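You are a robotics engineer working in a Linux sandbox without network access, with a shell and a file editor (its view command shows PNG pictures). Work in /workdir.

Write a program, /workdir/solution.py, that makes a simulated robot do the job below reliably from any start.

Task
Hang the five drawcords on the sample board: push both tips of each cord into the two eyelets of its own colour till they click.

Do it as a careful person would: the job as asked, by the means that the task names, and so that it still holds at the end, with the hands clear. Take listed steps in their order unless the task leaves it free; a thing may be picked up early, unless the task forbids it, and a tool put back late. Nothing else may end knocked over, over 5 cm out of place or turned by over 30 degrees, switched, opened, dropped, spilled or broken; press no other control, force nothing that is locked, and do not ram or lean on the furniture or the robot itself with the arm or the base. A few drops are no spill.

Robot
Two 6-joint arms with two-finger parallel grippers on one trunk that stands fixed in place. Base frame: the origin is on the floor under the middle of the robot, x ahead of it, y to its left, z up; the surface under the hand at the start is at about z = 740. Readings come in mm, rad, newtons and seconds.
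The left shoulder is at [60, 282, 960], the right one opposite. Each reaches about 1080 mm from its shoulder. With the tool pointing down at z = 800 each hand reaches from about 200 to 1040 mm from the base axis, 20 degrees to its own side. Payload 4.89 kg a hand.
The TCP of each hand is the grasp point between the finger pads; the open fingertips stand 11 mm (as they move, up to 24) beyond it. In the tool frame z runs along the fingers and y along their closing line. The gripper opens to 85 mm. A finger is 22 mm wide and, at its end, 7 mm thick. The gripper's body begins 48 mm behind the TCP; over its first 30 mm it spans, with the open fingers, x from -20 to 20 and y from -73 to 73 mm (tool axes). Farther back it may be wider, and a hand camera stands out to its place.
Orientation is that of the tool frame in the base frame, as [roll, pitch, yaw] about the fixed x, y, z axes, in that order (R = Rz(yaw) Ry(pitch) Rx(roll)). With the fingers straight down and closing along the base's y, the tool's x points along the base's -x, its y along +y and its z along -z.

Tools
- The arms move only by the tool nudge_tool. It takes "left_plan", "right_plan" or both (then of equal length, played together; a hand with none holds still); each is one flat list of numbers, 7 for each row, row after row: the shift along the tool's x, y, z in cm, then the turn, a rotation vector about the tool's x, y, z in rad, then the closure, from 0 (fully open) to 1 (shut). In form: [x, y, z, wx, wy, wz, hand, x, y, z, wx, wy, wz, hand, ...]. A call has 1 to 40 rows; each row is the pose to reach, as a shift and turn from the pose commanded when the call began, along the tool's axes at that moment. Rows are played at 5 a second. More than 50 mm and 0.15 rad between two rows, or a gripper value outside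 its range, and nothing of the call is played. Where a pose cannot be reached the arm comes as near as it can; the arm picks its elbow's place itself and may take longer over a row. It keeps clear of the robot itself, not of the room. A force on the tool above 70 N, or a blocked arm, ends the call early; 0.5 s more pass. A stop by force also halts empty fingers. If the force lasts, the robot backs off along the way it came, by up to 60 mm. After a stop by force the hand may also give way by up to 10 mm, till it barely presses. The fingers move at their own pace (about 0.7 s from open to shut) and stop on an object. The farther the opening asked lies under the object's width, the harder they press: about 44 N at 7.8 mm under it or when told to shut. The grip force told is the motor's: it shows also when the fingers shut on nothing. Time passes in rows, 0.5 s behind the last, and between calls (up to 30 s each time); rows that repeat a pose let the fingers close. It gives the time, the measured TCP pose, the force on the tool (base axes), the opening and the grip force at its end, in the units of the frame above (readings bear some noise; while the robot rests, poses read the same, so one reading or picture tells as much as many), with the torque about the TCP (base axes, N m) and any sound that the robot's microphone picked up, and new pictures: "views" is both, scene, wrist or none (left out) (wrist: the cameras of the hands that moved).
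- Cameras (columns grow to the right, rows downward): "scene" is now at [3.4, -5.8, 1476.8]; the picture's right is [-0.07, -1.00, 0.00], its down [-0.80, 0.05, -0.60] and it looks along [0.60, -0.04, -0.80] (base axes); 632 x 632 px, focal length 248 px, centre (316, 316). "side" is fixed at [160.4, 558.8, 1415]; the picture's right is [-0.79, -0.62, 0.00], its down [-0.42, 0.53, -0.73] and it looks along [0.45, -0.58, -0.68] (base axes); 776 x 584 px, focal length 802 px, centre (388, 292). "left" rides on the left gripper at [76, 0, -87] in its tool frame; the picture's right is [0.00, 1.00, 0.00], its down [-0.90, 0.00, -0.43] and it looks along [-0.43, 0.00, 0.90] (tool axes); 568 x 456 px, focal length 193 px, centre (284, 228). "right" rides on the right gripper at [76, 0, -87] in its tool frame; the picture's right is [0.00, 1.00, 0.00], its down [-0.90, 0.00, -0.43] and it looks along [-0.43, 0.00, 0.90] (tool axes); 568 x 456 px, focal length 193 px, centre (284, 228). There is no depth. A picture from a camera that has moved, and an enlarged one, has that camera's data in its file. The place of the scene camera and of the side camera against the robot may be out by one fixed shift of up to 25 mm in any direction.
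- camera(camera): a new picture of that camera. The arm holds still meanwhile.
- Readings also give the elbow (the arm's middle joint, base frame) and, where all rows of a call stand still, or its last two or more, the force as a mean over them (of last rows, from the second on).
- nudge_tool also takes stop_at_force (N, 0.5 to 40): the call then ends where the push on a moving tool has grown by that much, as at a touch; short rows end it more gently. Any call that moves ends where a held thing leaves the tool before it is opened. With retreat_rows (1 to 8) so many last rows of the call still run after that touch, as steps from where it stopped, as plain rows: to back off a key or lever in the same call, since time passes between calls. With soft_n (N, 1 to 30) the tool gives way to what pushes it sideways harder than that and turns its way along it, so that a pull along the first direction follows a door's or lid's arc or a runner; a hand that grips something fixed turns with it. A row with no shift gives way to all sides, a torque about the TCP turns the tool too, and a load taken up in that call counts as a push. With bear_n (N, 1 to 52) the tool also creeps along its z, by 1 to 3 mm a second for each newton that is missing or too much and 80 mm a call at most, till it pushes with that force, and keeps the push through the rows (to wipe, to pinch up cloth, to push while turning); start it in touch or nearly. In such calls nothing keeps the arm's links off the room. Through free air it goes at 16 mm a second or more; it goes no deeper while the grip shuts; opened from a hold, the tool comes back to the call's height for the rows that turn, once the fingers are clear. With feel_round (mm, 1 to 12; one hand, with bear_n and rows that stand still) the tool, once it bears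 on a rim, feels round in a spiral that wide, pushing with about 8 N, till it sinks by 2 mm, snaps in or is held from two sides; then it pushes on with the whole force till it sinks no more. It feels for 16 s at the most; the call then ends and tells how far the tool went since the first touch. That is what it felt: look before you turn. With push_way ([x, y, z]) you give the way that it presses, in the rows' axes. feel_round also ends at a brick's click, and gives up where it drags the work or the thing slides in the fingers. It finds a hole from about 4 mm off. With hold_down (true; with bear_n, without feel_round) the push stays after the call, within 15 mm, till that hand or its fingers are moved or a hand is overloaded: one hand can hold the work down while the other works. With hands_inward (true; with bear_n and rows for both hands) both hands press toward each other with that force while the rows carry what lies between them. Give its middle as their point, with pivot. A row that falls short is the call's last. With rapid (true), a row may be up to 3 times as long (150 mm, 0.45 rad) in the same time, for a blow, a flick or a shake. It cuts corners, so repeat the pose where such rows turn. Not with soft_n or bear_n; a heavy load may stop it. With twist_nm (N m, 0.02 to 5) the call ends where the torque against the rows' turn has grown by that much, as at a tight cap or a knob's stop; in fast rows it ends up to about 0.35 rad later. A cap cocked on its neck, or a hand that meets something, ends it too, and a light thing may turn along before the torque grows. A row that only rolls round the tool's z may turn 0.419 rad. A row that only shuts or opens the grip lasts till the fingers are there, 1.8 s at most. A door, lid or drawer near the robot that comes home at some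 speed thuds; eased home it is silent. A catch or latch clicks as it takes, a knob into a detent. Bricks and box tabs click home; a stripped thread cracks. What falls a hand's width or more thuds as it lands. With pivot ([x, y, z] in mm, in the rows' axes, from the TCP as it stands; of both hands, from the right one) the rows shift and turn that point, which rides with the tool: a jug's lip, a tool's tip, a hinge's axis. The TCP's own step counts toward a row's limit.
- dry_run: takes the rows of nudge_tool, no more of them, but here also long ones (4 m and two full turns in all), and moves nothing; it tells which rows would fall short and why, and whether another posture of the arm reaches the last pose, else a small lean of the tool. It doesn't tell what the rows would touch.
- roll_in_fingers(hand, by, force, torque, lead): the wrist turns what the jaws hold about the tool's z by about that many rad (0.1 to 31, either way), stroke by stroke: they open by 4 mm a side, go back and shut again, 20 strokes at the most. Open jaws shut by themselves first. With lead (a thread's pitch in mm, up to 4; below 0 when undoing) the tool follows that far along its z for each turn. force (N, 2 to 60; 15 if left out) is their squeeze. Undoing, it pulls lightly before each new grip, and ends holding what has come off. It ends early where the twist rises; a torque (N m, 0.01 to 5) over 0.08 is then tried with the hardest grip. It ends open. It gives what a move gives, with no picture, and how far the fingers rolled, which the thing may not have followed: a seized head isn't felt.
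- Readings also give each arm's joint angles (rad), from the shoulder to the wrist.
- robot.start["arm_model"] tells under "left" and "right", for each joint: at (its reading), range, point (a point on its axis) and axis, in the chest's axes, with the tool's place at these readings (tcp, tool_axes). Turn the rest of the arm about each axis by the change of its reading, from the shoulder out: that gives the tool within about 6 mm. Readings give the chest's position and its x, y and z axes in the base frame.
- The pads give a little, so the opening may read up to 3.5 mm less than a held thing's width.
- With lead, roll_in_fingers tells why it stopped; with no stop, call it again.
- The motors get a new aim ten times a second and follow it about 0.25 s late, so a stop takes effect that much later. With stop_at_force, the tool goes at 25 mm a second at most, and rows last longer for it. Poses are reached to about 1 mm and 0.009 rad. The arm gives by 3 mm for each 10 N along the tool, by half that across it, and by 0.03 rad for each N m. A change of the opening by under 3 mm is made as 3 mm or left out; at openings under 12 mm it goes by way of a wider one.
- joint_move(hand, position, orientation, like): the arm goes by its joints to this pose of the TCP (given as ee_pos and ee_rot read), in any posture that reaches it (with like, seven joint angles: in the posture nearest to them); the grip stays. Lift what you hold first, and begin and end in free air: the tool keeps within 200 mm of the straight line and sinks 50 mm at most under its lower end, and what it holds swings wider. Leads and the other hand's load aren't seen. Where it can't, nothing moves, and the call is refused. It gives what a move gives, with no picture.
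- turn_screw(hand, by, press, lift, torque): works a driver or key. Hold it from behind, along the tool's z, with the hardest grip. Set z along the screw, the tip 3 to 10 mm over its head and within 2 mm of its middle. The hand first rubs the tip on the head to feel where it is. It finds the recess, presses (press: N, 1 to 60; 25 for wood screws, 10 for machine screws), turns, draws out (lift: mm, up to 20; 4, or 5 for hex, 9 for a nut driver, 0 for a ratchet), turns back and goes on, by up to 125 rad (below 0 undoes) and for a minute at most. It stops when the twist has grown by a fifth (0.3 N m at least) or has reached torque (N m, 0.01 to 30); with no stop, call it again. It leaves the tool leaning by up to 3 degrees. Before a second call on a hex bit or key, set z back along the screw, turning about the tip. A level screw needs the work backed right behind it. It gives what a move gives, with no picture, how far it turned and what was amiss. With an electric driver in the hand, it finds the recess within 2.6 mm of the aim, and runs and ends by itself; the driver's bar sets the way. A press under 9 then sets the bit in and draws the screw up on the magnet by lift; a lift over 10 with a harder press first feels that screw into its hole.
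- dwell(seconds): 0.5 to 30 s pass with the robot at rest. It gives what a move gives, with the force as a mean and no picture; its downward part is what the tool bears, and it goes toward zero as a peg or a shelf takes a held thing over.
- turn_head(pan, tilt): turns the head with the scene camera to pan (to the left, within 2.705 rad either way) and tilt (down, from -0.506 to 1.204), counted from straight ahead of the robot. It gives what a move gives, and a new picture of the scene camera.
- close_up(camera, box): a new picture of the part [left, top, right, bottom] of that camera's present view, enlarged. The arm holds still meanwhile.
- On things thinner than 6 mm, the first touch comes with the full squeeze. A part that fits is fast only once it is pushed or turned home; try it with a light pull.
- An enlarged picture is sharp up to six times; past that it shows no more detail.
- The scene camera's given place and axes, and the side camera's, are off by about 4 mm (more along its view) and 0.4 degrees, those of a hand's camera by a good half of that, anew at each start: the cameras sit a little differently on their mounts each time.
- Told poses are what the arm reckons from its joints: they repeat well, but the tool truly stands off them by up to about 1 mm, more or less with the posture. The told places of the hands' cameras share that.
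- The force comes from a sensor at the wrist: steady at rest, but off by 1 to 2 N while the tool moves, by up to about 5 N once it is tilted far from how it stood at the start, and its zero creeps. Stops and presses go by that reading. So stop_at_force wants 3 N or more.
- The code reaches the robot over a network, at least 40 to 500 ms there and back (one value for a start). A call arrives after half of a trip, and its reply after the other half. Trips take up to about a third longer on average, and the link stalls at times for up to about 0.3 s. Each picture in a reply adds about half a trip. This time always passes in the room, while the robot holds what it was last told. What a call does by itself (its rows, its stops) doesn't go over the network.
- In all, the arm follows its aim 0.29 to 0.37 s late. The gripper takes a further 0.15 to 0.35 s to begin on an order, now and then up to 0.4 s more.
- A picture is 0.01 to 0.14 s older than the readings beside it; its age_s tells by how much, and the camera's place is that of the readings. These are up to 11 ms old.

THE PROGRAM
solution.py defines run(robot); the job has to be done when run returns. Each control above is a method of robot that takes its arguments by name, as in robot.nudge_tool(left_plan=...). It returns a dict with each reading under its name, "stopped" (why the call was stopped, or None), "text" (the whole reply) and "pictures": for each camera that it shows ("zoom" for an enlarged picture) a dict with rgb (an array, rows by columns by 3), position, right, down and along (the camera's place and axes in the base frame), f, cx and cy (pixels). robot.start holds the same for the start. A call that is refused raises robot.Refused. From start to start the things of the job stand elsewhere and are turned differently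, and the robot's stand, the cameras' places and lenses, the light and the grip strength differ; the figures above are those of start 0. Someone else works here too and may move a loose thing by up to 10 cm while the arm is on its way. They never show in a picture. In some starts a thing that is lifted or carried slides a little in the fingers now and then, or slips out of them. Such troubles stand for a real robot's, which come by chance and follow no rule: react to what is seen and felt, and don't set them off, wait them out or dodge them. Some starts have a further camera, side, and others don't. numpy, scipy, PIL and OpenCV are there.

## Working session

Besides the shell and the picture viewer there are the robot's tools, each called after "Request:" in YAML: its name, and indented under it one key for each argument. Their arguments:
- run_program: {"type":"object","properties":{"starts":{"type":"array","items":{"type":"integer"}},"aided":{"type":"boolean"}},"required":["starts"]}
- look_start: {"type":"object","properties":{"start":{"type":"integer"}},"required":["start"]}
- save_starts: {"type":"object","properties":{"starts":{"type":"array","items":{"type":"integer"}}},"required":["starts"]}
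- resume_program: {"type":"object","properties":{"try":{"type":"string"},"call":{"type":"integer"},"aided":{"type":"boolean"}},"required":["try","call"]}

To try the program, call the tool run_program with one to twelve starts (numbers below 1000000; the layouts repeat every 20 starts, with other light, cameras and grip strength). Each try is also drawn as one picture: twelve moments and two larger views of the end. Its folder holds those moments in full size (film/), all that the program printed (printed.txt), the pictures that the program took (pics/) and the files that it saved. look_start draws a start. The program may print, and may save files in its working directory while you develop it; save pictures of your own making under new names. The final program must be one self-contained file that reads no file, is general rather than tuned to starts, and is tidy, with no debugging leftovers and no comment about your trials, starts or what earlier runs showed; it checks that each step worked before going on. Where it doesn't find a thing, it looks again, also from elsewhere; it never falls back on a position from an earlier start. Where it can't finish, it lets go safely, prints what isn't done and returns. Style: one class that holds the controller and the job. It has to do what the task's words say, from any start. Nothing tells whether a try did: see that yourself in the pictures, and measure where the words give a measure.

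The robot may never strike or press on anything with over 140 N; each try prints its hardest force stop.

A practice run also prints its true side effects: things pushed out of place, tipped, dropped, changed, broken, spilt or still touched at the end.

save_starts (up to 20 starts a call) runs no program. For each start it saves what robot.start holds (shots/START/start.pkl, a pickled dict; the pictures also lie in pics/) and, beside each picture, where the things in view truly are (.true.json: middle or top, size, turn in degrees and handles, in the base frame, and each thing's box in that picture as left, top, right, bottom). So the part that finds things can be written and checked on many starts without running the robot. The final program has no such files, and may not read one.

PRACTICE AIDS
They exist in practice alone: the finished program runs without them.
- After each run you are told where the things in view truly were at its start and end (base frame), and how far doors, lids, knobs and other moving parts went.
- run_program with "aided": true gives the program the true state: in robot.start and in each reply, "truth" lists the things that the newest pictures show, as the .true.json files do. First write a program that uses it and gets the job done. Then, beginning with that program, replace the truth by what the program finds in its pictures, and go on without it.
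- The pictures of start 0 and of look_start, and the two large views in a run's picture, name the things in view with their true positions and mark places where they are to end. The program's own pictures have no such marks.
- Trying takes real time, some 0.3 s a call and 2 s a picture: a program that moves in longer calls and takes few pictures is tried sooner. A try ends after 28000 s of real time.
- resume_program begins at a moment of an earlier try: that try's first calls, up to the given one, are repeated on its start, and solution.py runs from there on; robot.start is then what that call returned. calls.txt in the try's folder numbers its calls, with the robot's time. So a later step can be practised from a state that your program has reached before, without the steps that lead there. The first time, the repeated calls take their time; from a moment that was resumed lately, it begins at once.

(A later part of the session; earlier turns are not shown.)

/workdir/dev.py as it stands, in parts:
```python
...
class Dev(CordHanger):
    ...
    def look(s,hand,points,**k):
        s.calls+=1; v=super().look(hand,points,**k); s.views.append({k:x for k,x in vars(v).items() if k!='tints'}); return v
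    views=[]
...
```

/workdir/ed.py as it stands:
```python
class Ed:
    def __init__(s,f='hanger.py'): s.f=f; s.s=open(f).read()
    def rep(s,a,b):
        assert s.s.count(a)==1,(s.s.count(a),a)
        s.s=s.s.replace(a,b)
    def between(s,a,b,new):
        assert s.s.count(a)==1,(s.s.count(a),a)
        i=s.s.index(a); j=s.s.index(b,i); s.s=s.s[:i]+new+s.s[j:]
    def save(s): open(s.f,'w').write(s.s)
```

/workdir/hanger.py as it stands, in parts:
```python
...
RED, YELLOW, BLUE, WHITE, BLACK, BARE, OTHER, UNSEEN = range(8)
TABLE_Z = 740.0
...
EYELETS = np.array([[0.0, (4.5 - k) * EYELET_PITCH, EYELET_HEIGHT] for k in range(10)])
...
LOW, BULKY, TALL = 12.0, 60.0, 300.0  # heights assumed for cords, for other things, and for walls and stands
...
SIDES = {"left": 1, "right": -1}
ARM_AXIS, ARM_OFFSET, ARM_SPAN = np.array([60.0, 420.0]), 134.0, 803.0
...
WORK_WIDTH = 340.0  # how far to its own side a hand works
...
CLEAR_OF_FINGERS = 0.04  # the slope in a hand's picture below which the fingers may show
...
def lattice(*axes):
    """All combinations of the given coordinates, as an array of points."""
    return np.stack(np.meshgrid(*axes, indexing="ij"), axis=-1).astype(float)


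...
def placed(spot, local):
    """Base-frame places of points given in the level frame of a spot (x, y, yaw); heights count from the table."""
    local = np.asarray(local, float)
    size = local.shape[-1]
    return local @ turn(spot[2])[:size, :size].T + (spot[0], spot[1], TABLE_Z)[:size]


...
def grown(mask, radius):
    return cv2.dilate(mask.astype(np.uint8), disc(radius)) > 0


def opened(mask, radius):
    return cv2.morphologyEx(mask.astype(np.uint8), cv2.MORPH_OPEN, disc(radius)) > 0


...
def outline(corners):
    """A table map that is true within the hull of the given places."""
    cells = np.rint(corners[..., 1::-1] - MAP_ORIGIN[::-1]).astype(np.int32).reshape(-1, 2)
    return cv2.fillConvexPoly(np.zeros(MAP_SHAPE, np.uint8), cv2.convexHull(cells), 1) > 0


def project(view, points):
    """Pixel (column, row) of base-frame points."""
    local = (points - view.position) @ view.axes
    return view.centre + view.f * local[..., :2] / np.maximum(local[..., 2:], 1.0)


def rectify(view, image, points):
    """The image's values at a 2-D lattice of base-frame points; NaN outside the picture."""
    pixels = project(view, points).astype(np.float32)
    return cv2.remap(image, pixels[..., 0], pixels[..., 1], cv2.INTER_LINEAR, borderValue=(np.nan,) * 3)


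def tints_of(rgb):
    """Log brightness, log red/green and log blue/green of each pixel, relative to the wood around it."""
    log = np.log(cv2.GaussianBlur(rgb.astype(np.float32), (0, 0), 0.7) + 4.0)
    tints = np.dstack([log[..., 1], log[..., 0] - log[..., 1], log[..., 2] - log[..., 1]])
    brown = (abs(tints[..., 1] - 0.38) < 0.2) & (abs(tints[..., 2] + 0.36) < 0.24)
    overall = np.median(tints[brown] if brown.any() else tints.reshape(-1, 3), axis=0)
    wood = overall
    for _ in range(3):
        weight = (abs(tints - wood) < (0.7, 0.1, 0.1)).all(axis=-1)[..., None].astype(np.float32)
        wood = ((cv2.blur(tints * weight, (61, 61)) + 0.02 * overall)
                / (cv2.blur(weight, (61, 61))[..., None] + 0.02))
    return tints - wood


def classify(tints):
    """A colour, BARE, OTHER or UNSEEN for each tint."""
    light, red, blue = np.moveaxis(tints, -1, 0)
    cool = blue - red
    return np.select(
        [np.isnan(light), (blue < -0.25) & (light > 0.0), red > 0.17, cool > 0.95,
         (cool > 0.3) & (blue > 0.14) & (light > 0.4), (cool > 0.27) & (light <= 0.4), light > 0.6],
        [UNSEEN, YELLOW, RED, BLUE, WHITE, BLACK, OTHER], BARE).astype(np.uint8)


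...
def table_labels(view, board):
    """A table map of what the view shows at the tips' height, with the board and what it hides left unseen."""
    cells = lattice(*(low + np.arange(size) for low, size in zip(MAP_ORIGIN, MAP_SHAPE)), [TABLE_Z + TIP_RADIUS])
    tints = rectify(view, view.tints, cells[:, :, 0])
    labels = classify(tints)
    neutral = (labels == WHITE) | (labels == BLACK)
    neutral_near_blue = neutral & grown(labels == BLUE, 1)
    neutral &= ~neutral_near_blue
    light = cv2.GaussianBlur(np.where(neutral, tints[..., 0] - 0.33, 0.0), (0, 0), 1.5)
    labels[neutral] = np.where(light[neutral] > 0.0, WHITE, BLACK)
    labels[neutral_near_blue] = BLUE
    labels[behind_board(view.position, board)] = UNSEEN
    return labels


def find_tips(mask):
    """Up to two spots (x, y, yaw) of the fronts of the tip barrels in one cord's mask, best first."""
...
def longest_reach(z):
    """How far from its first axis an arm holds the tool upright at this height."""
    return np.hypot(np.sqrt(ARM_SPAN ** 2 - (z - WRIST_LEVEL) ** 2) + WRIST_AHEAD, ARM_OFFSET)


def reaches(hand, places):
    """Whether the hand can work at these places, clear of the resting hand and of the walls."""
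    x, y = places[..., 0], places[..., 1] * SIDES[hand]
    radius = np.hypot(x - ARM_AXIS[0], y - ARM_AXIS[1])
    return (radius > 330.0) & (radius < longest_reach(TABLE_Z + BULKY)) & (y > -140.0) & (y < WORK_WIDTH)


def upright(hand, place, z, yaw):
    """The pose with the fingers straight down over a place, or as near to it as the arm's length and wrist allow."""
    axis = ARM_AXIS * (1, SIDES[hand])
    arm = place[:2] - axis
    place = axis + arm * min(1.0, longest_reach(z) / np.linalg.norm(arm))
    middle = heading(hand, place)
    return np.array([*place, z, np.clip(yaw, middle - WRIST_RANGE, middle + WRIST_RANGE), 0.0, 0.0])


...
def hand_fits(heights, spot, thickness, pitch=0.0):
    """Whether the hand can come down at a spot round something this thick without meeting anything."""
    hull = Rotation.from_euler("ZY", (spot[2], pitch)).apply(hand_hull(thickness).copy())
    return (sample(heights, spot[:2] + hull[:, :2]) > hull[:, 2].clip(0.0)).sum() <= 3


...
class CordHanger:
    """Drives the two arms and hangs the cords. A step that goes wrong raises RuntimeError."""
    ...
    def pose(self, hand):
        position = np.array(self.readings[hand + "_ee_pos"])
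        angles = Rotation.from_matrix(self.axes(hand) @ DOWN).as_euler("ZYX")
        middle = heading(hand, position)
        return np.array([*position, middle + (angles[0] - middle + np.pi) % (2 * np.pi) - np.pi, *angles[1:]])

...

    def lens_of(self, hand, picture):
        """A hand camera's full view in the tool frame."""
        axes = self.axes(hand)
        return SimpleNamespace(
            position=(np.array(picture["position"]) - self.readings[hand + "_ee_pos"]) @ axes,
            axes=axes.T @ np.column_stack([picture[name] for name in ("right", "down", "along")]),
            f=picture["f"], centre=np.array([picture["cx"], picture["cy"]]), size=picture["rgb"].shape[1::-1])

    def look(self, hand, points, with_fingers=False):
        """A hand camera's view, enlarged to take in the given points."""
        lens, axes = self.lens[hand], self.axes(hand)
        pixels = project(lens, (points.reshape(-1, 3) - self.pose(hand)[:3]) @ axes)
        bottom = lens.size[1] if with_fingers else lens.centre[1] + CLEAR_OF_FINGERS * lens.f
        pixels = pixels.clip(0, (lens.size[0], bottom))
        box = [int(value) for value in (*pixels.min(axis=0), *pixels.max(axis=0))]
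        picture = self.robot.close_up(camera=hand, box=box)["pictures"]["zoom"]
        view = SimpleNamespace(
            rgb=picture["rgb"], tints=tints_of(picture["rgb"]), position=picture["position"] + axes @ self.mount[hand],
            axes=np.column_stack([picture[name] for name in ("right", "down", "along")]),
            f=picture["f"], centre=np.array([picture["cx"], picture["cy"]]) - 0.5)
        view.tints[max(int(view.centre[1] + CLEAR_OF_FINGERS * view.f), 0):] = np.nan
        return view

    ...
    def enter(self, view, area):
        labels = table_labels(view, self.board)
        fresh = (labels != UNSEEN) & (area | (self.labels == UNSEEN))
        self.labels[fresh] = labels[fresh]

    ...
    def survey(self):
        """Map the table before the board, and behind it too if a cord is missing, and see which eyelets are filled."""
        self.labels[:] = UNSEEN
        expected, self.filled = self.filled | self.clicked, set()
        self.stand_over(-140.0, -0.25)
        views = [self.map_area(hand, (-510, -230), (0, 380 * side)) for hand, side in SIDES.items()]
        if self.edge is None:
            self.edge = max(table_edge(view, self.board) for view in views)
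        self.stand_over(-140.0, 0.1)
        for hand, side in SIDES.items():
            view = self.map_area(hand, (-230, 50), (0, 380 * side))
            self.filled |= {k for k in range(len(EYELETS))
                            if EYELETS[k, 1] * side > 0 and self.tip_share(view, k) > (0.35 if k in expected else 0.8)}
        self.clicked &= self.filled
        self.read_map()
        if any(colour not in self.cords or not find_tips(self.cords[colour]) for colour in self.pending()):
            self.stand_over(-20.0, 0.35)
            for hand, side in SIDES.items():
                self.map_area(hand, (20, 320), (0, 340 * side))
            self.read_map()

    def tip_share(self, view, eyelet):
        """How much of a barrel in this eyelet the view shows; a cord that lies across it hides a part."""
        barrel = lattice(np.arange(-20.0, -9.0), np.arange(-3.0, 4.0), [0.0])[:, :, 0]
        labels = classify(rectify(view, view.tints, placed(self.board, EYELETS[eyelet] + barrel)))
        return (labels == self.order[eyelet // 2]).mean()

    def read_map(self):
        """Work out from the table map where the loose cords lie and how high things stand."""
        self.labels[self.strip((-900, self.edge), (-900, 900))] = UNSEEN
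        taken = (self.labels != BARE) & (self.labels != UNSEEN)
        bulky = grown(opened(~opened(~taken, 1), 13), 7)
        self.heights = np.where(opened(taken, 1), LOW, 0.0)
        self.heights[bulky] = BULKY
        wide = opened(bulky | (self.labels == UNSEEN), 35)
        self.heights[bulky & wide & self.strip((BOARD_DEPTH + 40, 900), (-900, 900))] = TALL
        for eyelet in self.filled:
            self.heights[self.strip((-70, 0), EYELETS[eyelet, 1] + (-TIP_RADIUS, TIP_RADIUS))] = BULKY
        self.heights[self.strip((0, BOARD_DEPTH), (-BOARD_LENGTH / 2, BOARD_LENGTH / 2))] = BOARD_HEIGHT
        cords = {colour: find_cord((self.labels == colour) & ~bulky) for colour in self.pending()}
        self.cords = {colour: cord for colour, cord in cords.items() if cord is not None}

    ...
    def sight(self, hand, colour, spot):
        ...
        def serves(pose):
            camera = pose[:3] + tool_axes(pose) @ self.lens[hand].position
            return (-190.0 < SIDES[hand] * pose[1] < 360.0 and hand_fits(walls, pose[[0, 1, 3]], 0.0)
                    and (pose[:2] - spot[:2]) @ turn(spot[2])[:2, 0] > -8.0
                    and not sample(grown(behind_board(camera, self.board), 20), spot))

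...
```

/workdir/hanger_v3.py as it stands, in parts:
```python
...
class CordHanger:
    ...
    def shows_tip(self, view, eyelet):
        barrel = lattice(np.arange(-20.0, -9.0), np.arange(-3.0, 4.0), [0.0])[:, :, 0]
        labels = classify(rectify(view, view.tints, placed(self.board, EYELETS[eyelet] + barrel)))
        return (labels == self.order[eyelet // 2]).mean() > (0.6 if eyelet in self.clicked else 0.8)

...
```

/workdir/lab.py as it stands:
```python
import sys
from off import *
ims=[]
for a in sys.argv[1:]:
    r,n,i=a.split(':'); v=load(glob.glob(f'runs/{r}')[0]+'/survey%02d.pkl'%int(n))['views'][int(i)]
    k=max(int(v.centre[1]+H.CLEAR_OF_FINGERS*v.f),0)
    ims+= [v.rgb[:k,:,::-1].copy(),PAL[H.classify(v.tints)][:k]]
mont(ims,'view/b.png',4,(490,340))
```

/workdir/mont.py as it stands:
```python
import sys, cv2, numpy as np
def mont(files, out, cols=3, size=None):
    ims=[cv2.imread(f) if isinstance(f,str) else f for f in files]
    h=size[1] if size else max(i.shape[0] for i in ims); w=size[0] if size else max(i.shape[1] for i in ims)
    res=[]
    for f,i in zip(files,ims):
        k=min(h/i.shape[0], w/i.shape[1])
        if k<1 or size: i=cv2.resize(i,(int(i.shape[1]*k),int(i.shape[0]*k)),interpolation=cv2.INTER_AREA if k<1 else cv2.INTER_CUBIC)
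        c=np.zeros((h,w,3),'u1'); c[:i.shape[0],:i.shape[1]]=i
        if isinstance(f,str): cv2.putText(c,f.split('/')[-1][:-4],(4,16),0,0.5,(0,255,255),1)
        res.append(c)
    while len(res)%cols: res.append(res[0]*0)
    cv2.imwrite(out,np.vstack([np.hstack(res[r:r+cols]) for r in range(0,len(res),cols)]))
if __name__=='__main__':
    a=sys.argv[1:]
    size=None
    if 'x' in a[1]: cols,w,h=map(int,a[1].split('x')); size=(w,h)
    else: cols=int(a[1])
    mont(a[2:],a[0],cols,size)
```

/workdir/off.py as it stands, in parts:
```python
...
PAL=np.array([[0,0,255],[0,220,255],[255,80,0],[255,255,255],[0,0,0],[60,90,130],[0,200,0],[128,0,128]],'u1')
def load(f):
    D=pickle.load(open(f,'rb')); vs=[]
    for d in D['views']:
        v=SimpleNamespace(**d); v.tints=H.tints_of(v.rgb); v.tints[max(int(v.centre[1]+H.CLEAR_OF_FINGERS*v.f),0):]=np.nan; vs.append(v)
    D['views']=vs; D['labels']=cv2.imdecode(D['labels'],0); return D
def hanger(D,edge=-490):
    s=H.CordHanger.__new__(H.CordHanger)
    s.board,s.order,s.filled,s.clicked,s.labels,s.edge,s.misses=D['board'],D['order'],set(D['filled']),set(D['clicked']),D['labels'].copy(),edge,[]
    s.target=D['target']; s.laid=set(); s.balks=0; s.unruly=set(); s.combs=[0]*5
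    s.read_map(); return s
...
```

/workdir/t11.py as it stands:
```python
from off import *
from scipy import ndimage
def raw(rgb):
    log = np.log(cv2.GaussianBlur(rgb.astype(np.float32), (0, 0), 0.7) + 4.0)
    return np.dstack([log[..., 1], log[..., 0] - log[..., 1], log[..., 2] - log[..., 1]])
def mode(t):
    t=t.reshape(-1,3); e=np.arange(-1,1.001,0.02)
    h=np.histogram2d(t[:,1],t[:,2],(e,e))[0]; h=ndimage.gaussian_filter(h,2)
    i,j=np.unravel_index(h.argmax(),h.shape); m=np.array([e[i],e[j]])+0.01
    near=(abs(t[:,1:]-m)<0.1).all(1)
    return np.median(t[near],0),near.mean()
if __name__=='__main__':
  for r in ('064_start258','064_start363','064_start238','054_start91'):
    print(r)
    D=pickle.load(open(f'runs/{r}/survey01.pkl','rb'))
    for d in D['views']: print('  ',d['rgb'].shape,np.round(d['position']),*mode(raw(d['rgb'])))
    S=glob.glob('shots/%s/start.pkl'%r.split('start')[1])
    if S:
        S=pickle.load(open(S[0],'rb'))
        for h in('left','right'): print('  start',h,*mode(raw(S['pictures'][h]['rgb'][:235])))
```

```bash
cd /workdir && cat > t12.py <<'E'
from t11 import *
rows=[]
for f in sorted(glob.glob('shots/*/start.pkl')):
    S=pickle.load(open(f,'rb')); n=int(f.split('/')[1])
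    for k,h in enumerate(('left','right')):
        p=S['pictures'][h]
        v=SimpleNamespace(position=np.array(p['position']),axes=np.column_stack([p[k] for k in('right','down','along')]),f=p['f'],centre=np.array([p['cx'],p['cy']]))
        t=raw(p['rgb'])
        r=H.rectify(v,t,H.lattice(np.arange(450.,680,5),np.arange(-250.,250,5),[740.])[:,:,0]).reshape(-1,3)
        ok=np.isfinite(r[:,0]); m=np.nanmedian(r,0)
        rows.append((n,k,*m,(abs(r[ok][:,1:]-m[1:])<0.1).all(1).mean(),ok.mean()))
R=np.array(rows)
for c,name in ((2,'light'),(3,'red'),(4,'blue'),(5,'share'),(6,'seen')):
    o=np.argsort(R[:,c]); print(name,np.percentile(R[:,c],[0,1,5,50,95,99,100])); print('  low',R[o[:6],:2].astype(int).tolist(),'high',R[o[-6:],:2].astype(int).tolist())
print(R[np.isin(R[:,0],(258,363,238,91,282,315))])
E
python3 t12.py; python3 lab.py 054_start91:1:0 054_start91:1:2 054_start91:1:1 054_start91:1:3 064_start238:1:0 064_start238:1:2
```

```text
light [4.06 4.1  4.21 4.41 4.62 4.76 4.83]
  low [[255, 1], [336, 0], [254, 0], [342, 0], [355, 1], [225, 0]] high [[218, 1], [241, 0], [358, 1], [311, 0], [19, 1], [220, 1]]
red [0.15 0.23 0.27 0.33 0.4  0.43 0.64]
  low [[363, 1], [218, 1], [352, 0], [307, 1], [267, 1], [270, 1]] high [[321, 1], [289, 0], [91, 1], [224, 0], [370, 0], [258, 1]]
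blue [-0.54 -0.47 -0.4  -0.31 -0.23 -0.19 -0.16]
  low [[258, 1], [91, 0], [91, 1], [370, 0], [224, 0], [210, 0]] high [[11, 1], [218, 1], [221, 1], [267, 1], [314, 1], [363, 1]]
share [0.74 0.79 0.81 0.84 0.88 0.89 0.93]
  low [[238, 1], [230, 0], [265, 0], [290, 0], [231, 1], [337, 0]] high [[291, 0], [355, 0], [11, 1], [291, 1], [311, 1], [211, 1]]
seen [0.57 0.66 0.82 1.   1.   1.   1.  ]
  low [[355, 0], [336, 0], [338, 1], [205, 1], [211, 1], [315, 1]] high [[10, 0], [1, 1], [9, 1], [91, 0], [91, 1], [0, 1]]
[[238.     0.     4.52   0.41  -0.39   0.82   1.  ]
 [238.     1.     4.64   0.39  -0.36   0.74   1.  ]
 [258.     0.     4.43   0.35  -0.4    0.83   1.  ]
 [258.     1.     4.21   0.64  -0.54   0.82   0.87]
 [282.     0.     4.28   0.29  -0.31   0.85   0.97]
 [282.     1.     4.43   0.26  -0.2    0.87   0.8 ]
 [315.     0.     4.23   0.39  -0.33   0.87   1.  ]
 [315.     1.     4.47   0.3   -0.23   0.88   0.67]
 [363.     0.     4.33   0.32  -0.3    0.81   0.83]
 [363.     1.     4.49   0.15  -0.16   0.84   1.  ]
 [ 91.     0.     4.56   0.42  -0.52   0.85   1.  ]
 [ 91.     1.     4.6    0.47  -0.49   0.85   1.  ]]
```

View /workdir/view/b.png

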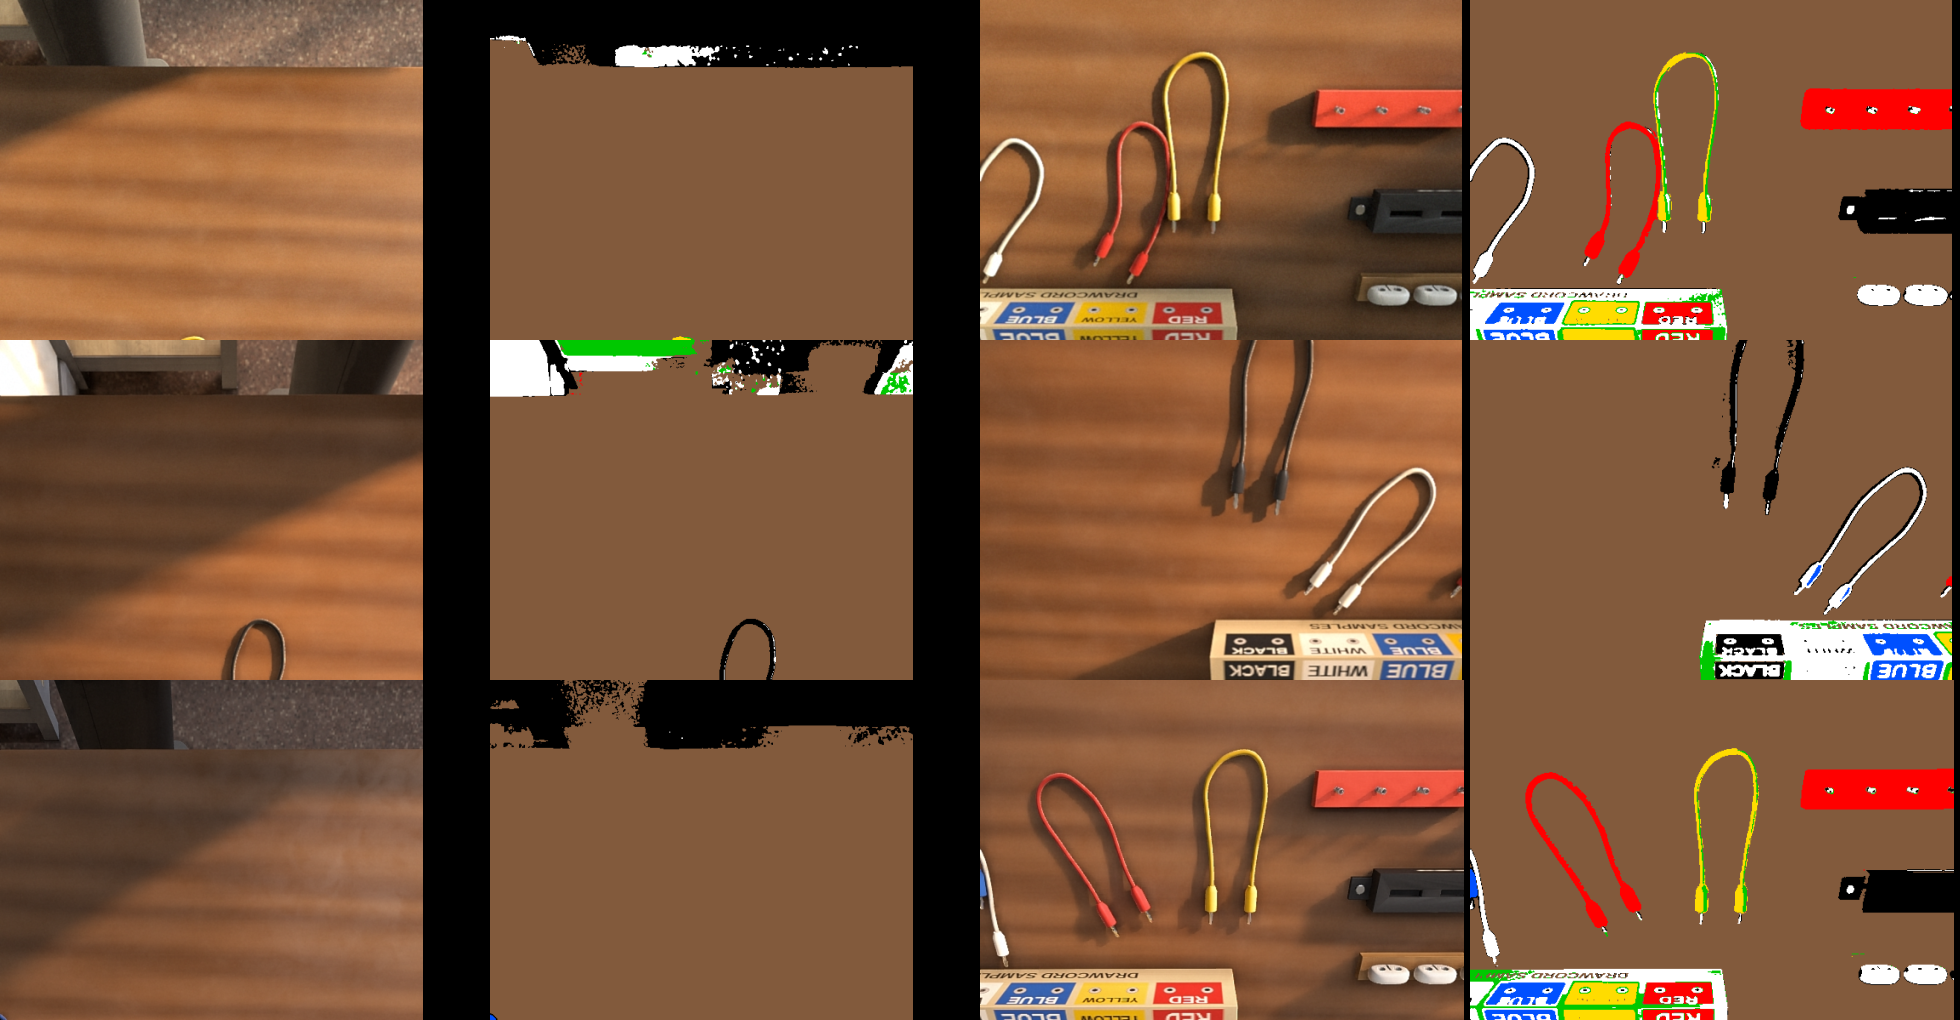

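```bash
cd /workdir && cat > t13.py <<'E'
from off import *
def cut(f,i,row,cols):
    v=load(f)['views'][i]; lab=H.classify(v.tints)
    print(f,i,row)
    for c in cols: print('  ',c,v.rgb[row,c],v.tints[row,c],'RYBWK.o?'[lab[row,c]])
def find(f,i,col):
    v=load(f)['views'][i]; m=H.opened(H.classify(v.tints)==col,3)
    n,_,st,ce=cv2.connectedComponentsWithStats(m.astype('u1')); return [(ce[k].round(),st[k,4]) for k in range(1,n)]
f='runs/054_start91/survey01.pkl'
v=load(f)['views'][2]; print(v.rgb.shape,int(v.centre[1]+H.CLEAR_OF_FINGERS*v.f))
cut(f,2,240,range(262,282)); 
print(find(f,3,H.WHITE)); print(find(f,3,H.BLACK))
cut(f,3,280,range(380,410,1))
cut(f,3,100,range(295,315,1))
E
python3 t13.py
```

```text
(456, 568, 3) 400
runs/054_start91/survey01.pkl 2 240
   262 [77 50 30] [-0.28 -0.02  0.03] .
   263 [71 46 27] [-0.36 -0.01  0.01] .
   264 [63 39 19] [-0.47  0.01 -0.06] .
   265 [62 38 19] [-0.54  0.03 -0.09] .
   266 [59 37 18] [-0.58  0.03 -0.2 ] .
   267 [56 33  7] [-0.52  0.03 -0.53] .
   268 [84 56 14] [-0.12 -0.05 -0.56] .
   269 [137 100  39] [ 0.27 -0.1  -0.49] Y
   270 [146 103  26] [ 0.38 -0.1  -0.74] Y
   271 [150 106  16] [ 0.41 -0.09 -1.13] Y
   272 [156 109  10] [ 0.46 -0.09 -1.48] Y
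   273 [173 124   9] [ 0.58 -0.11 -1.51] Y
   274 [211 161  29] [ 0.78 -0.16 -1.12] Y
   275 [238 192  48] [ 0.95 -0.21 -0.8 ] Y
   276 [255 216  73] [ 1.07 -0.27 -0.54] Y
   277 [255 235  98] [ 1.15 -0.34 -0.35] Y
   278 [255 247 120] [ 1.2  -0.38 -0.2 ] o
   279 [255 255 145] [ 1.22 -0.41 -0.07] o
   280 [255 253 158] [ 1.22 -0.41  0.03] o
   281 [255 254 175] [ 1.21 -0.41  0.12] o
[(array([398., 276.]), np.int32(185)), (array([433., 302.]), np.int32(298)), (array([393., 362.]), np.int32(8112)), (array([484., 338.]), np.int32(143)), (array([501., 342.]), np.int32(47)), (array([516., 342.]), np.int32(47)), (array([530., 342.]), np.int32(47)), (array([542., 343.]), np.int32(78)), (array([515., 372.]), np.int32(566)), (array([560., 373.]), np.int32(169)), (array([355., 389.]), np.int32(159)), (array([330., 389.]), np.int32(99)), (array([303., 390.]), np.int32(62)), (array([492., 389.]), np.int32(33))]
[(array([313.,  36.]), np.int32(612)), (array([379.,  62.]), np.int32(1068)), (array([309.,  84.]), np.int32(68)), (array([310., 103.]), np.int32(115)), (array([304., 164.]), np.int32(484)), (array([354., 171.]), np.int32(494)), (array([295., 356.]), np.int32(206)), (array([328., 354.]), np.int32(541)), (array([362., 356.]), np.int32(227)), (array([339., 367.]), np.int32(47)), (array([292., 390.]), np.int32(58)), (array([339., 392.]), np.int32(112))]
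runs/054_start91/survey01.pkl 3 280
   380 [83 52 31] [-0.53 -0.04  0.07] .
   381 [79 50 30] [-0.54 -0.05  0.07] .
   382 [78 51 31] [-0.55 -0.06  0.09] .
   383 [76 50 31] [-0.57 -0.06  0.1 ] .
   384 [70 45 28] [-0.62 -0.06  0.11] .
   385 [69 45 28] [-0.64 -0.06  0.12] .
   386 [68 44 28] [-0.67 -0.06  0.12] .
   387 [60 37 23] [-0.69 -0.07  0.13] .
   388 [64 42 27] [-0.46 -0.16  0.21] K
   389 [103  83  66] [-0.03 -0.26  0.31] K
   390 [149 128 109] [ 0.31 -0.31  0.35] K
   391 [172 150 127] [ 0.49 -0.33  0.36] W
   392 [177 155 130] [ 0.55 -0.34  0.36] W
   393 [177 154 128] [ 0.56 -0.34  0.35] W
   394 [178 153 128] [ 0.57 -0.33  0.35] W
   395 [186 160 134] [ 0.63 -0.33  0.35] W
   396 [208 182 153] [ 0.74 -0.35  0.36] W
   397 [238 214 182] [ 0.87 -0.38  0.37] W
   398 [255 239 207] [ 0.98 -0.42  0.39] W
   399 [255 254 226] [ 1.03 -0.45  0.42] W
   400 [255 255 236] [ 1.05 -0.47  0.45] W
   401 [253 253 244] [ 1.05 -0.47  0.49] B
   402 [255 255 253] [ 1.05 -0.47  0.51] B
   403 [255 255 255] [ 1.05 -0.47  0.52] B
   404 [255 255 255] [ 1.05 -0.47  0.52] B
   405 [255 255 250] [ 1.04 -0.47  0.5 ] B
   406 [255 255 242] [ 0.99 -0.44  0.47] W
   407 [230 203 184] [ 0.78 -0.36  0.43] W
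   408 [158 118  94] [ 0.41 -0.23  0.33] W
   409 [132  82  54] [ 0.08 -0.08  0.19] .
runs/054_start91/survey01.pkl 3 100
   295 [77 50 32] [-0.51 -0.07  0.09] .
   296 [75 50 32] [-0.53 -0.09  0.1 ] .
   297 [73 48 30] [-0.56 -0.09  0.09] .
   298 [69 44 26] [-0.61 -0.08  0.07] .
   299 [67 43 27] [-0.63 -0.08  0.09] .
   300 [66 43 27] [-0.64 -0.09  0.1 ] .
   301 [67 44 29] [-0.66 -0.09  0.11] .
   302 [64 42 26] [-0.7  -0.09  0.09] .
   303 [58 37 22] [-0.78 -0.07  0.07] .
   304 [54 34 21] [-0.85 -0.07  0.08] .
   305 [52 34 20] [-0.88 -0.09  0.08] .
   306 [49 33 21] [-0.92 -0.11  0.13] .
   307 [44 30 22] [-0.99 -0.14  0.21] K
   308 [36 26 19] [-1.07 -0.18  0.25] K
   309 [37 27 21] [-0.94 -0.22  0.28] K
   310 [64 50 40] [-0.5  -0.26  0.29] K
   311 [96 77 61] [-0.06 -0.28  0.3 ] K
   312 [157 129 106] [ 0.33 -0.28  0.32] K
   313 [197 159 132] [ 0.46 -0.25  0.3 ] W
   314 [151 105  75] [ 0.22 -0.15  0.2 ] K
```

```bash
cd /workdir && python3 - <<'E'
from ed import Ed
e=Ed()
e.between('def tints_of(rgb):','def classify(tints):','''def log_colours(rgb):
    """Log brightness, log red/green and log blue/green of each pixel; glare takes the hue of its bright rim."""
    log = np.log(cv2.GaussianBlur(rgb.astype(np.float32), (0, 0), 0.7) + 4.0)
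    hue = np.dstack([log[..., 0] - log[..., 1], log[..., 2] - log[..., 1]])
    glare = rgb.max(axis=-1) > 250
    weight = np.where(glare, 1e-5, np.exp(4.0 * (log.max(axis=-1) - 5.5)))
    rim = cv2.GaussianBlur(hue * weight[..., None], (0, 0), 3.0) / cv2.GaussianBlur(weight, (0, 0), 3.0)[..., None]
    return np.dstack([log[..., 1], np.where(glare[..., None], rim, hue)])


def tints_of(rgb, usual_wood):
    """Each pixel's log colour relative to the wood around it, given how this camera shows the table."""
    tints = log_colours(rgb)
    brown = (abs(tints - usual_wood)[..., 1:] < (0.18, 0.22)).all(axis=-1)
    overall = np.median(tints[brown], axis=0) if brown.any() else usual_wood
    wood = overall
    for _ in range(3):
        weight = (abs(tints - wood) < (0.7, 0.1, 0.1)).all(axis=-1)[..., None].astype(np.float32)
        wood = ((cv2.blur(tints * weight, (61, 61)) + 0.02 * overall)
                / (cv2.blur(weight, (61, 61))[..., None] + 0.02))
    return tints - wood


''')
e.rep('''    labels[neutral_near_blue] = BLUE
''','''    labels[neutral_near_blue] = BLUE
    labels[(labels == OTHER) & grown(labels == YELLOW, 3)] = YELLOW
''')
e.between('    def lens_of(self, hand, picture):','    def look(self','''    def lens_of(self, hand, picture):
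        """A hand camera's full view in the tool frame, and the colour in which it shows the table."""
        view, axes = view_of(picture), self.axes(hand)
        table = lattice(np.arange(450, 680, 5), np.arange(-250, 250, 5), [TABLE_Z])[:, :, 0]
        view.wood = np.nanmedian(rectify(view, log_colours(view.rgb), table), axis=(0, 1))
        view.position, view.axes = (view.position - self.readings[hand + "_ee_pos"]) @ axes, axes.T @ view.axes
        return view

''')
e.between('        bottom = lens.size[1] if','        view.tints[max(','''        rows, columns = lens.rgb.shape[:2]
        pixels = pixels.clip(0, (columns, rows if with_fingers else lens.centre[1] + CLEAR_OF_FINGERS * lens.f))
        box = [int(value) for value in (*pixels.min(axis=0), *pixels.max(axis=0))]
        view = view_of(self.robot.close_up(camera=hand, box=box)["pictures"]["zoom"])
        view.position += axes @ self.mount[hand]
        view.tints = tints_of(view.rgb, lens.wood)
''')
e.rep('''def project(view, points):''','''def view_of(picture):
    """A picture with its camera's place, its axes as columns, its focal length and its centre pixel."""
    return SimpleNamespace(
        rgb=picture["rgb"], position=np.array(picture["position"], float),
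        axes=np.column_stack([picture[name] for name in ("right", "down", "along")]),
        f=picture["f"], centre=np.array([picture["cx"], picture["cy"]]) - 0.5)


def project(view, points):''')
e.save()
o=Ed('off.py')
o.s=o.s.replace("v.tints=H.tints_of(v.rgb)","v.tints=H.tints_of(v.rgb,d.get('wood',mode(v.rgb)))")
o.rep("def load(f):",'''from scipy import ndimage
def mode(rgb):
    t=H.log_colours(rgb).reshape(-1,3); e=np.arange(-1,1.001,0.02)
    h=np.histogram2d(t[:,1],t[:,2],(e,e))[0]; h=ndimage.gaussian_filter(h,2); h[e[:-1]<0.1]=0
    i,j=np.unravel_index(h.argmax(),h.shape); m=np.array([e[i],e[j]])+0.01
    return np.median(t[(abs(t[:,1:]-m)<0.1).all(1)],0)
def relabel(D):
    s=SimpleNamespace(labels=np.full(H.MAP_SHAPE,H.UNSEEN,np.uint8),board=D['board'])
    ar=[((-510,-230),(0,380)),((-510,-230),(0,-380)),((-230,50),(0,380)),((-230,50),(0,-380)),((20,320),(0,340)),((20,320),(0,-340))]
    for v,a in zip(D['views'],ar): H.CordHanger.enter(s,v,H.outline(H.placed(s.board,H.lattice(*a))))
    D['old']=D['labels']; D['labels']=s.labels; return D
def load(f):''')
o.save()
d=Ed('dev.py')
d.rep("s.views.append({k:x for k,x in vars(v).items() if k!='tints'})","s.views.append({'wood':s.lens[hand].wood,**{k:x for k,x in vars(v).items() if k!='tints'}})")
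d.save()
E
python3 lab.py 054_start91:1:2 054_start91:1:3 064_start238:1:2 064_start238:1:3 064_start258:1:3 064_start363:1:3
```

```text
(no output)
```

View /workdir/view/b.png

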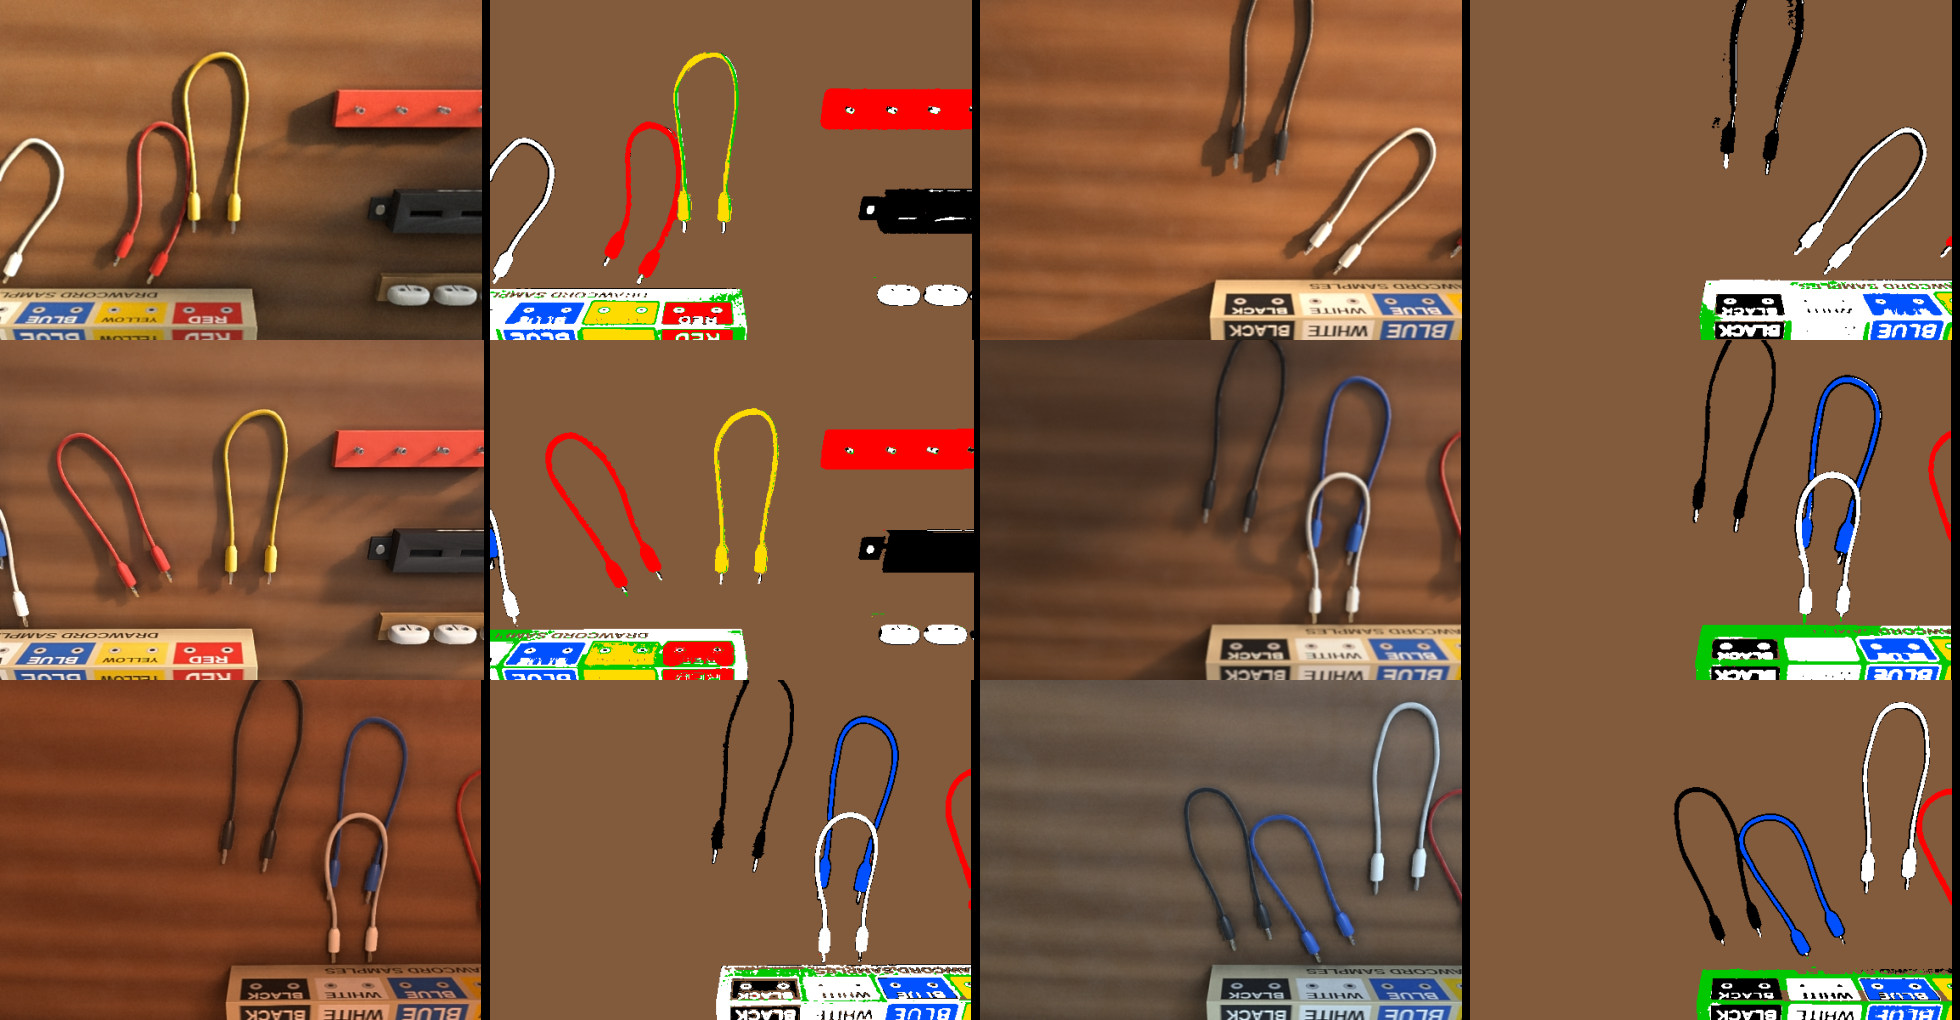

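```bash
cd /workdir && python3 - <<'E'
from ed import Ed
e=Ed()
e.rep('''                            if EYELETS[k, 1] * side > 0 and self.tip_share(view, k) > (0.35 if k in expected else 0.8)}
''','''                            if EYELETS[k, 1] * side > 0 and self.shows_tip(view, k, k in expected)}
''')
e.between('    def tip_share(self','    def read_map(self','''    def shows_tip(self, view, eyelet, expected):
        """Whether the view shows a barrel in an eyelet: a part of one that is expected, else all of it, distinctly."""
        area = lattice(np.arange(-20.0, -9.0), np.arange(-17.0, 18.0), [0.0])[:, :, 0]
        labels = classify(rectify(view, view.tints, placed(self.board, EYELETS[eyelet] + area)))
        coloured, aside = labels == self.order[eyelet // 2], abs(area[..., 1])
        barrel, background = coloured[aside <= 3].mean(), coloured[aside >= 11].mean()
        return barrel > 0.35 if expected else barrel > 0.8 and background < 0.3

''')
e.rep('''            return (-190.0 < SIDES[hand] * pose[1] < 360.0 and hand_fits(walls, pose[[0, 1, 3]], 0.0)
''','''            return (reaches(hand, pose, leeway=40.0) and hand_fits(walls, pose[[0, 1, 3]], 0.0)
''')
e.between('def reaches(hand, places):','def upright(','''def reaches(hand, places, leeway=0.0):
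    """Whether the hand can work at these places, clear of the trunk, the resting hand and the walls."""
    x, y = places[..., 0], places[..., 1] * SIDES[hand]
    radius = np.hypot(x - ARM_AXIS[0], y - ARM_AXIS[1])
    return ((radius > 330.0) & (radius < longest_reach(TABLE_Z + BULKY))
            & (y > -140.0 - leeway) & (y < WORK_WIDTH + leeway / 2))


''')
e.save()
E
cat > t14.py <<'E'
from off import *
import sys
from multiprocessing import Pool
def job(f):
    try: D=relabel(load(f))
    except Exception as ex: return f,str(ex)
    out=[]
    for key in ('old','labels'):
        E=dict(D); E['labels']=D[key]; s=hanger(E)
        out.append([len(H.find_tips(s.cords[c])) if c in s.cords else -1 for c in range(5)])
    fl=[k for k in range(10) if s.shows_tip(D['views'][2 if k<5 else 3],k,False)]
    return f,out,fl,sorted(D['filled'])
if __name__=='__main__':
    fs=sorted(f for p in sys.argv[1:] for f in glob.glob(p))
    with Pool(6) as P:
        R=P.map(job,fs)
    a=b=0
    for r in R:
        if len(r)==2: print(r); continue
        a+=sum(r[1][0]); b+=sum(r[1][1])
        if r[1][0]!=r[1][1] or set(r[2])-set(r[3]) or len(set(r[3])-set(r[2]))>1: print(*r)
    print(len(R),a,b)
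E
nproc; time python3 t14.py 'runs/06*/survey*.pkl' 'runs/054_start91/survey[0-2]*.pkl' | cut -c1-170 | tail -70
```

```text
2
runs/054_start91/survey01.pkl [[2, 1, 2, 1, 2], [2, 2, 2, 2, 2]] [] []
runs/054_start91/survey02.pkl [[2, 2, 2, 1, 2], [2, 2, 2, 2, 2]] [] []
runs/054_start91/survey03.pkl [[2, 2, 2, 1, 2], [2, 2, 2, 2, 2]] [] []
runs/054_start91/survey05.pkl [[-1, 2, 2, 1, 2], [-1, 2, 2, 2, 2]] [0, 1] [0, 1, 7]
runs/054_start91/survey06.pkl [[-1, 2, 2, 1, 2], [-1, 2, 2, 2, 2]] [0, 1] [0, 1]
runs/054_start91/survey08.pkl [[-1, 0, 2, 2, 2], [-1, 1, 2, 1, 2]] [0, 1, 2] [0, 1, 2]
runs/054_start91/survey09.pkl [[-1, 0, 2, 2, 2], [-1, 1, 2, 2, 2]] [0, 1, 2] [0, 1, 2]
runs/054_start91/survey10.pkl [[-1, 0, 2, 2, 2], [-1, 1, 2, 2, 2]] [0, 1, 2] [0, 1, 2]
runs/054_start91/survey11.pkl [[-1, 0, 2, 2, 2], [-1, 1, 2, 2, 2]] [0, 1, 2] [0, 1, 2]
runs/054_start91/survey12.pkl [[-1, 0, 2, 2, 2], [-1, 1, 2, 2, 2]] [0, 1, 2] [0, 1, 2]
runs/054_start91/survey13.pkl [[-1, 0, 2, 2, 2], [-1, 2, 2, 2, 2]] [0, 1] [0, 1]
runs/054_start91/survey14.pkl [[-1, 0, 2, 2, 2], [-1, 2, 2, 2, 2]] [0, 1] [0, 1, 7]
runs/054_start91/survey15.pkl [[-1, 0, 2, 2, 2], [-1, 1, 2, 2, 2]] [0, 1] [0, 1]
runs/054_start91/survey16.pkl [[-1, 1, 2, 2, 2], [-1, 2, 2, 2, 2]] [0, 1] [0, 1]
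runs/054_start91/survey18.pkl [[-1, 0, 2, 2, 2], [-1, 1, 2, 2, 2]] [0, 1, 3] [0, 1, 3]
runs/054_start91/survey19.pkl [[-1, 0, 2, 2, 2], [-1, 1, 2, 2, 2]] [0, 1, 3] [0, 1, 3]
runs/054_start91/survey20.pkl [[-1, 0, 2, 2, 2], [-1, 1, 2, 2, 2]] [0, 1, 3] [0, 1, 3]
runs/054_start91/survey21.pkl [[-1, 0, 2, 2, 2], [-1, 1, 2, 2, 2]] [0, 1, 3] [0, 1, 3]
runs/054_start91/survey22.pkl [[-1, 0, 2, 2, 2], [-1, 2, 2, 2, 2]] [0, 1] [0, 1]
runs/054_start91/survey23.pkl [[-1, 0, 2, 2, 2], [-1, 2, 2, 2, 2]] [0, 1] [0, 1]
runs/054_start91/survey24.pkl [[-1, 1, 2, 2, 2], [-1, 2, 2, 2, 2]] [0, 1] [0, 1, 7]
runs/054_start91/survey25.pkl [[-1, 0, 2, 2, 2], [-1, 2, 2, 2, 2]] [0, 1] [0, 1]
runs/054_start91/survey26.pkl [[-1, 0, 2, 2, 2], [-1, 2, 2, 2, 2]] [0, 1] [0, 1, 7]
runs/054_start91/survey27.pkl [[-1, 0, 2, 2, 2], [-1, 2, 2, 2, 2]] [0, 1] [0, 1]
runs/054_start91/survey28.pkl [[-1, 0, 2, 2, 2], [-1, 2, 2, 2, 2]] [0, 1] [0, 1]
runs/054_start91/survey29.pkl [[-1, 0, 2, 2, 2], [-1, 2, 2, 2, 2]] [0, 1] [0, 1, 7]
runs/064_start224/survey08.pkl [[-1, 0, 2, 2, 2], [-1, 1, 2, 2, 2]] [0, 1, 2] [0, 1, 2]
runs/064_start238/survey11.pkl [[-1, -1, 2, 2, 2], [-1, -1, 2, 2, 2]] [0, 1] [0, 1, 2, 3]
runs/064_start258/survey01.pkl [[0, 2, 0, -1, -1], [2, 2, 2, 2, 2]] [] []
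runs/064_start258/survey02.pkl [[2, 2, -1, -1, -1], [2, 2, 2, 2, 2]] [] []
runs/064_start258/survey03.pkl [[0, 1, -1, -1, -1], [2, 1, 2, 2, 2]] [2] [2]
runs/064_start258/survey04.pkl [[2, 1, 0, -1, -1], [2, 1, 2, 2, 2]] [2] [2]
runs/064_start258/survey05.pkl [[1, 1, -1, -1, -1], [0, 1, 2, 2, 2]] [2] [2]
runs/064_start258/survey06.pkl [[2, 1, 0, -1, -1], [0, 1, 2, 2, 2]] [2] [2]
runs/064_start258/survey07.pkl [[2, 1, -1, -1, -1], [0, 1, 2, 2, 2]] [2] [2]
runs/064_start258/survey08.pkl [[0, 1, 0, -1, -1], [2, 2, 2, 2, 2]] [] []
runs/064_start258/survey09.pkl [[2, 1, 0, -1, -1], [2, 2, 2, 2, 2]] [] []
runs/064_start258/survey10.pkl [[2, 1, 0, -1, -1], [0, 2, 2, 2, 2]] [] []
runs/064_start258/survey11.pkl [[2, 0, 0, -1, -1], [2, 2, 2, 2, 2]] [] []
runs/064_start258/survey12.pkl [[2, 2, 0, 0, -1], [2, 2, 2, 2, 2]] [] []
runs/064_start258/survey13.pkl [[0, 2, 0, -1, -1], [1, 2, 2, 2, 2]] [] []
runs/064_start258/survey14.pkl [[1, 2, 0, -1, -1], [1, 2, 2, 2, 2]] [] []
runs/064_start258/survey15.pkl [[1, 0, 0, 0, -1], [1, 2, 2, 2, 2]] [] []
runs/064_start258/survey16.pkl [[1, 0, 0, 0, -1], [1, 2, 2, 2, 2]] [] []
runs/064_start363/survey12.pkl [[-1, -1, -1, 0, 2], [-1, -1, -1, 1, 2]] [0, 1, 2, 3, 4, 5, 6] [0, 1, 2, 3, 4, 5, 6]
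runs/064_start363/survey13.pkl [[-1, -1, -1, 0, 2], [-1, -1, -1, 1, 2]] [0, 1, 2, 3, 4, 5, 6] [0, 1, 2, 3, 4, 5, 6]
157 639 815
real	2m13.330s
user	4m9.007s
sys	0m11.188s
```

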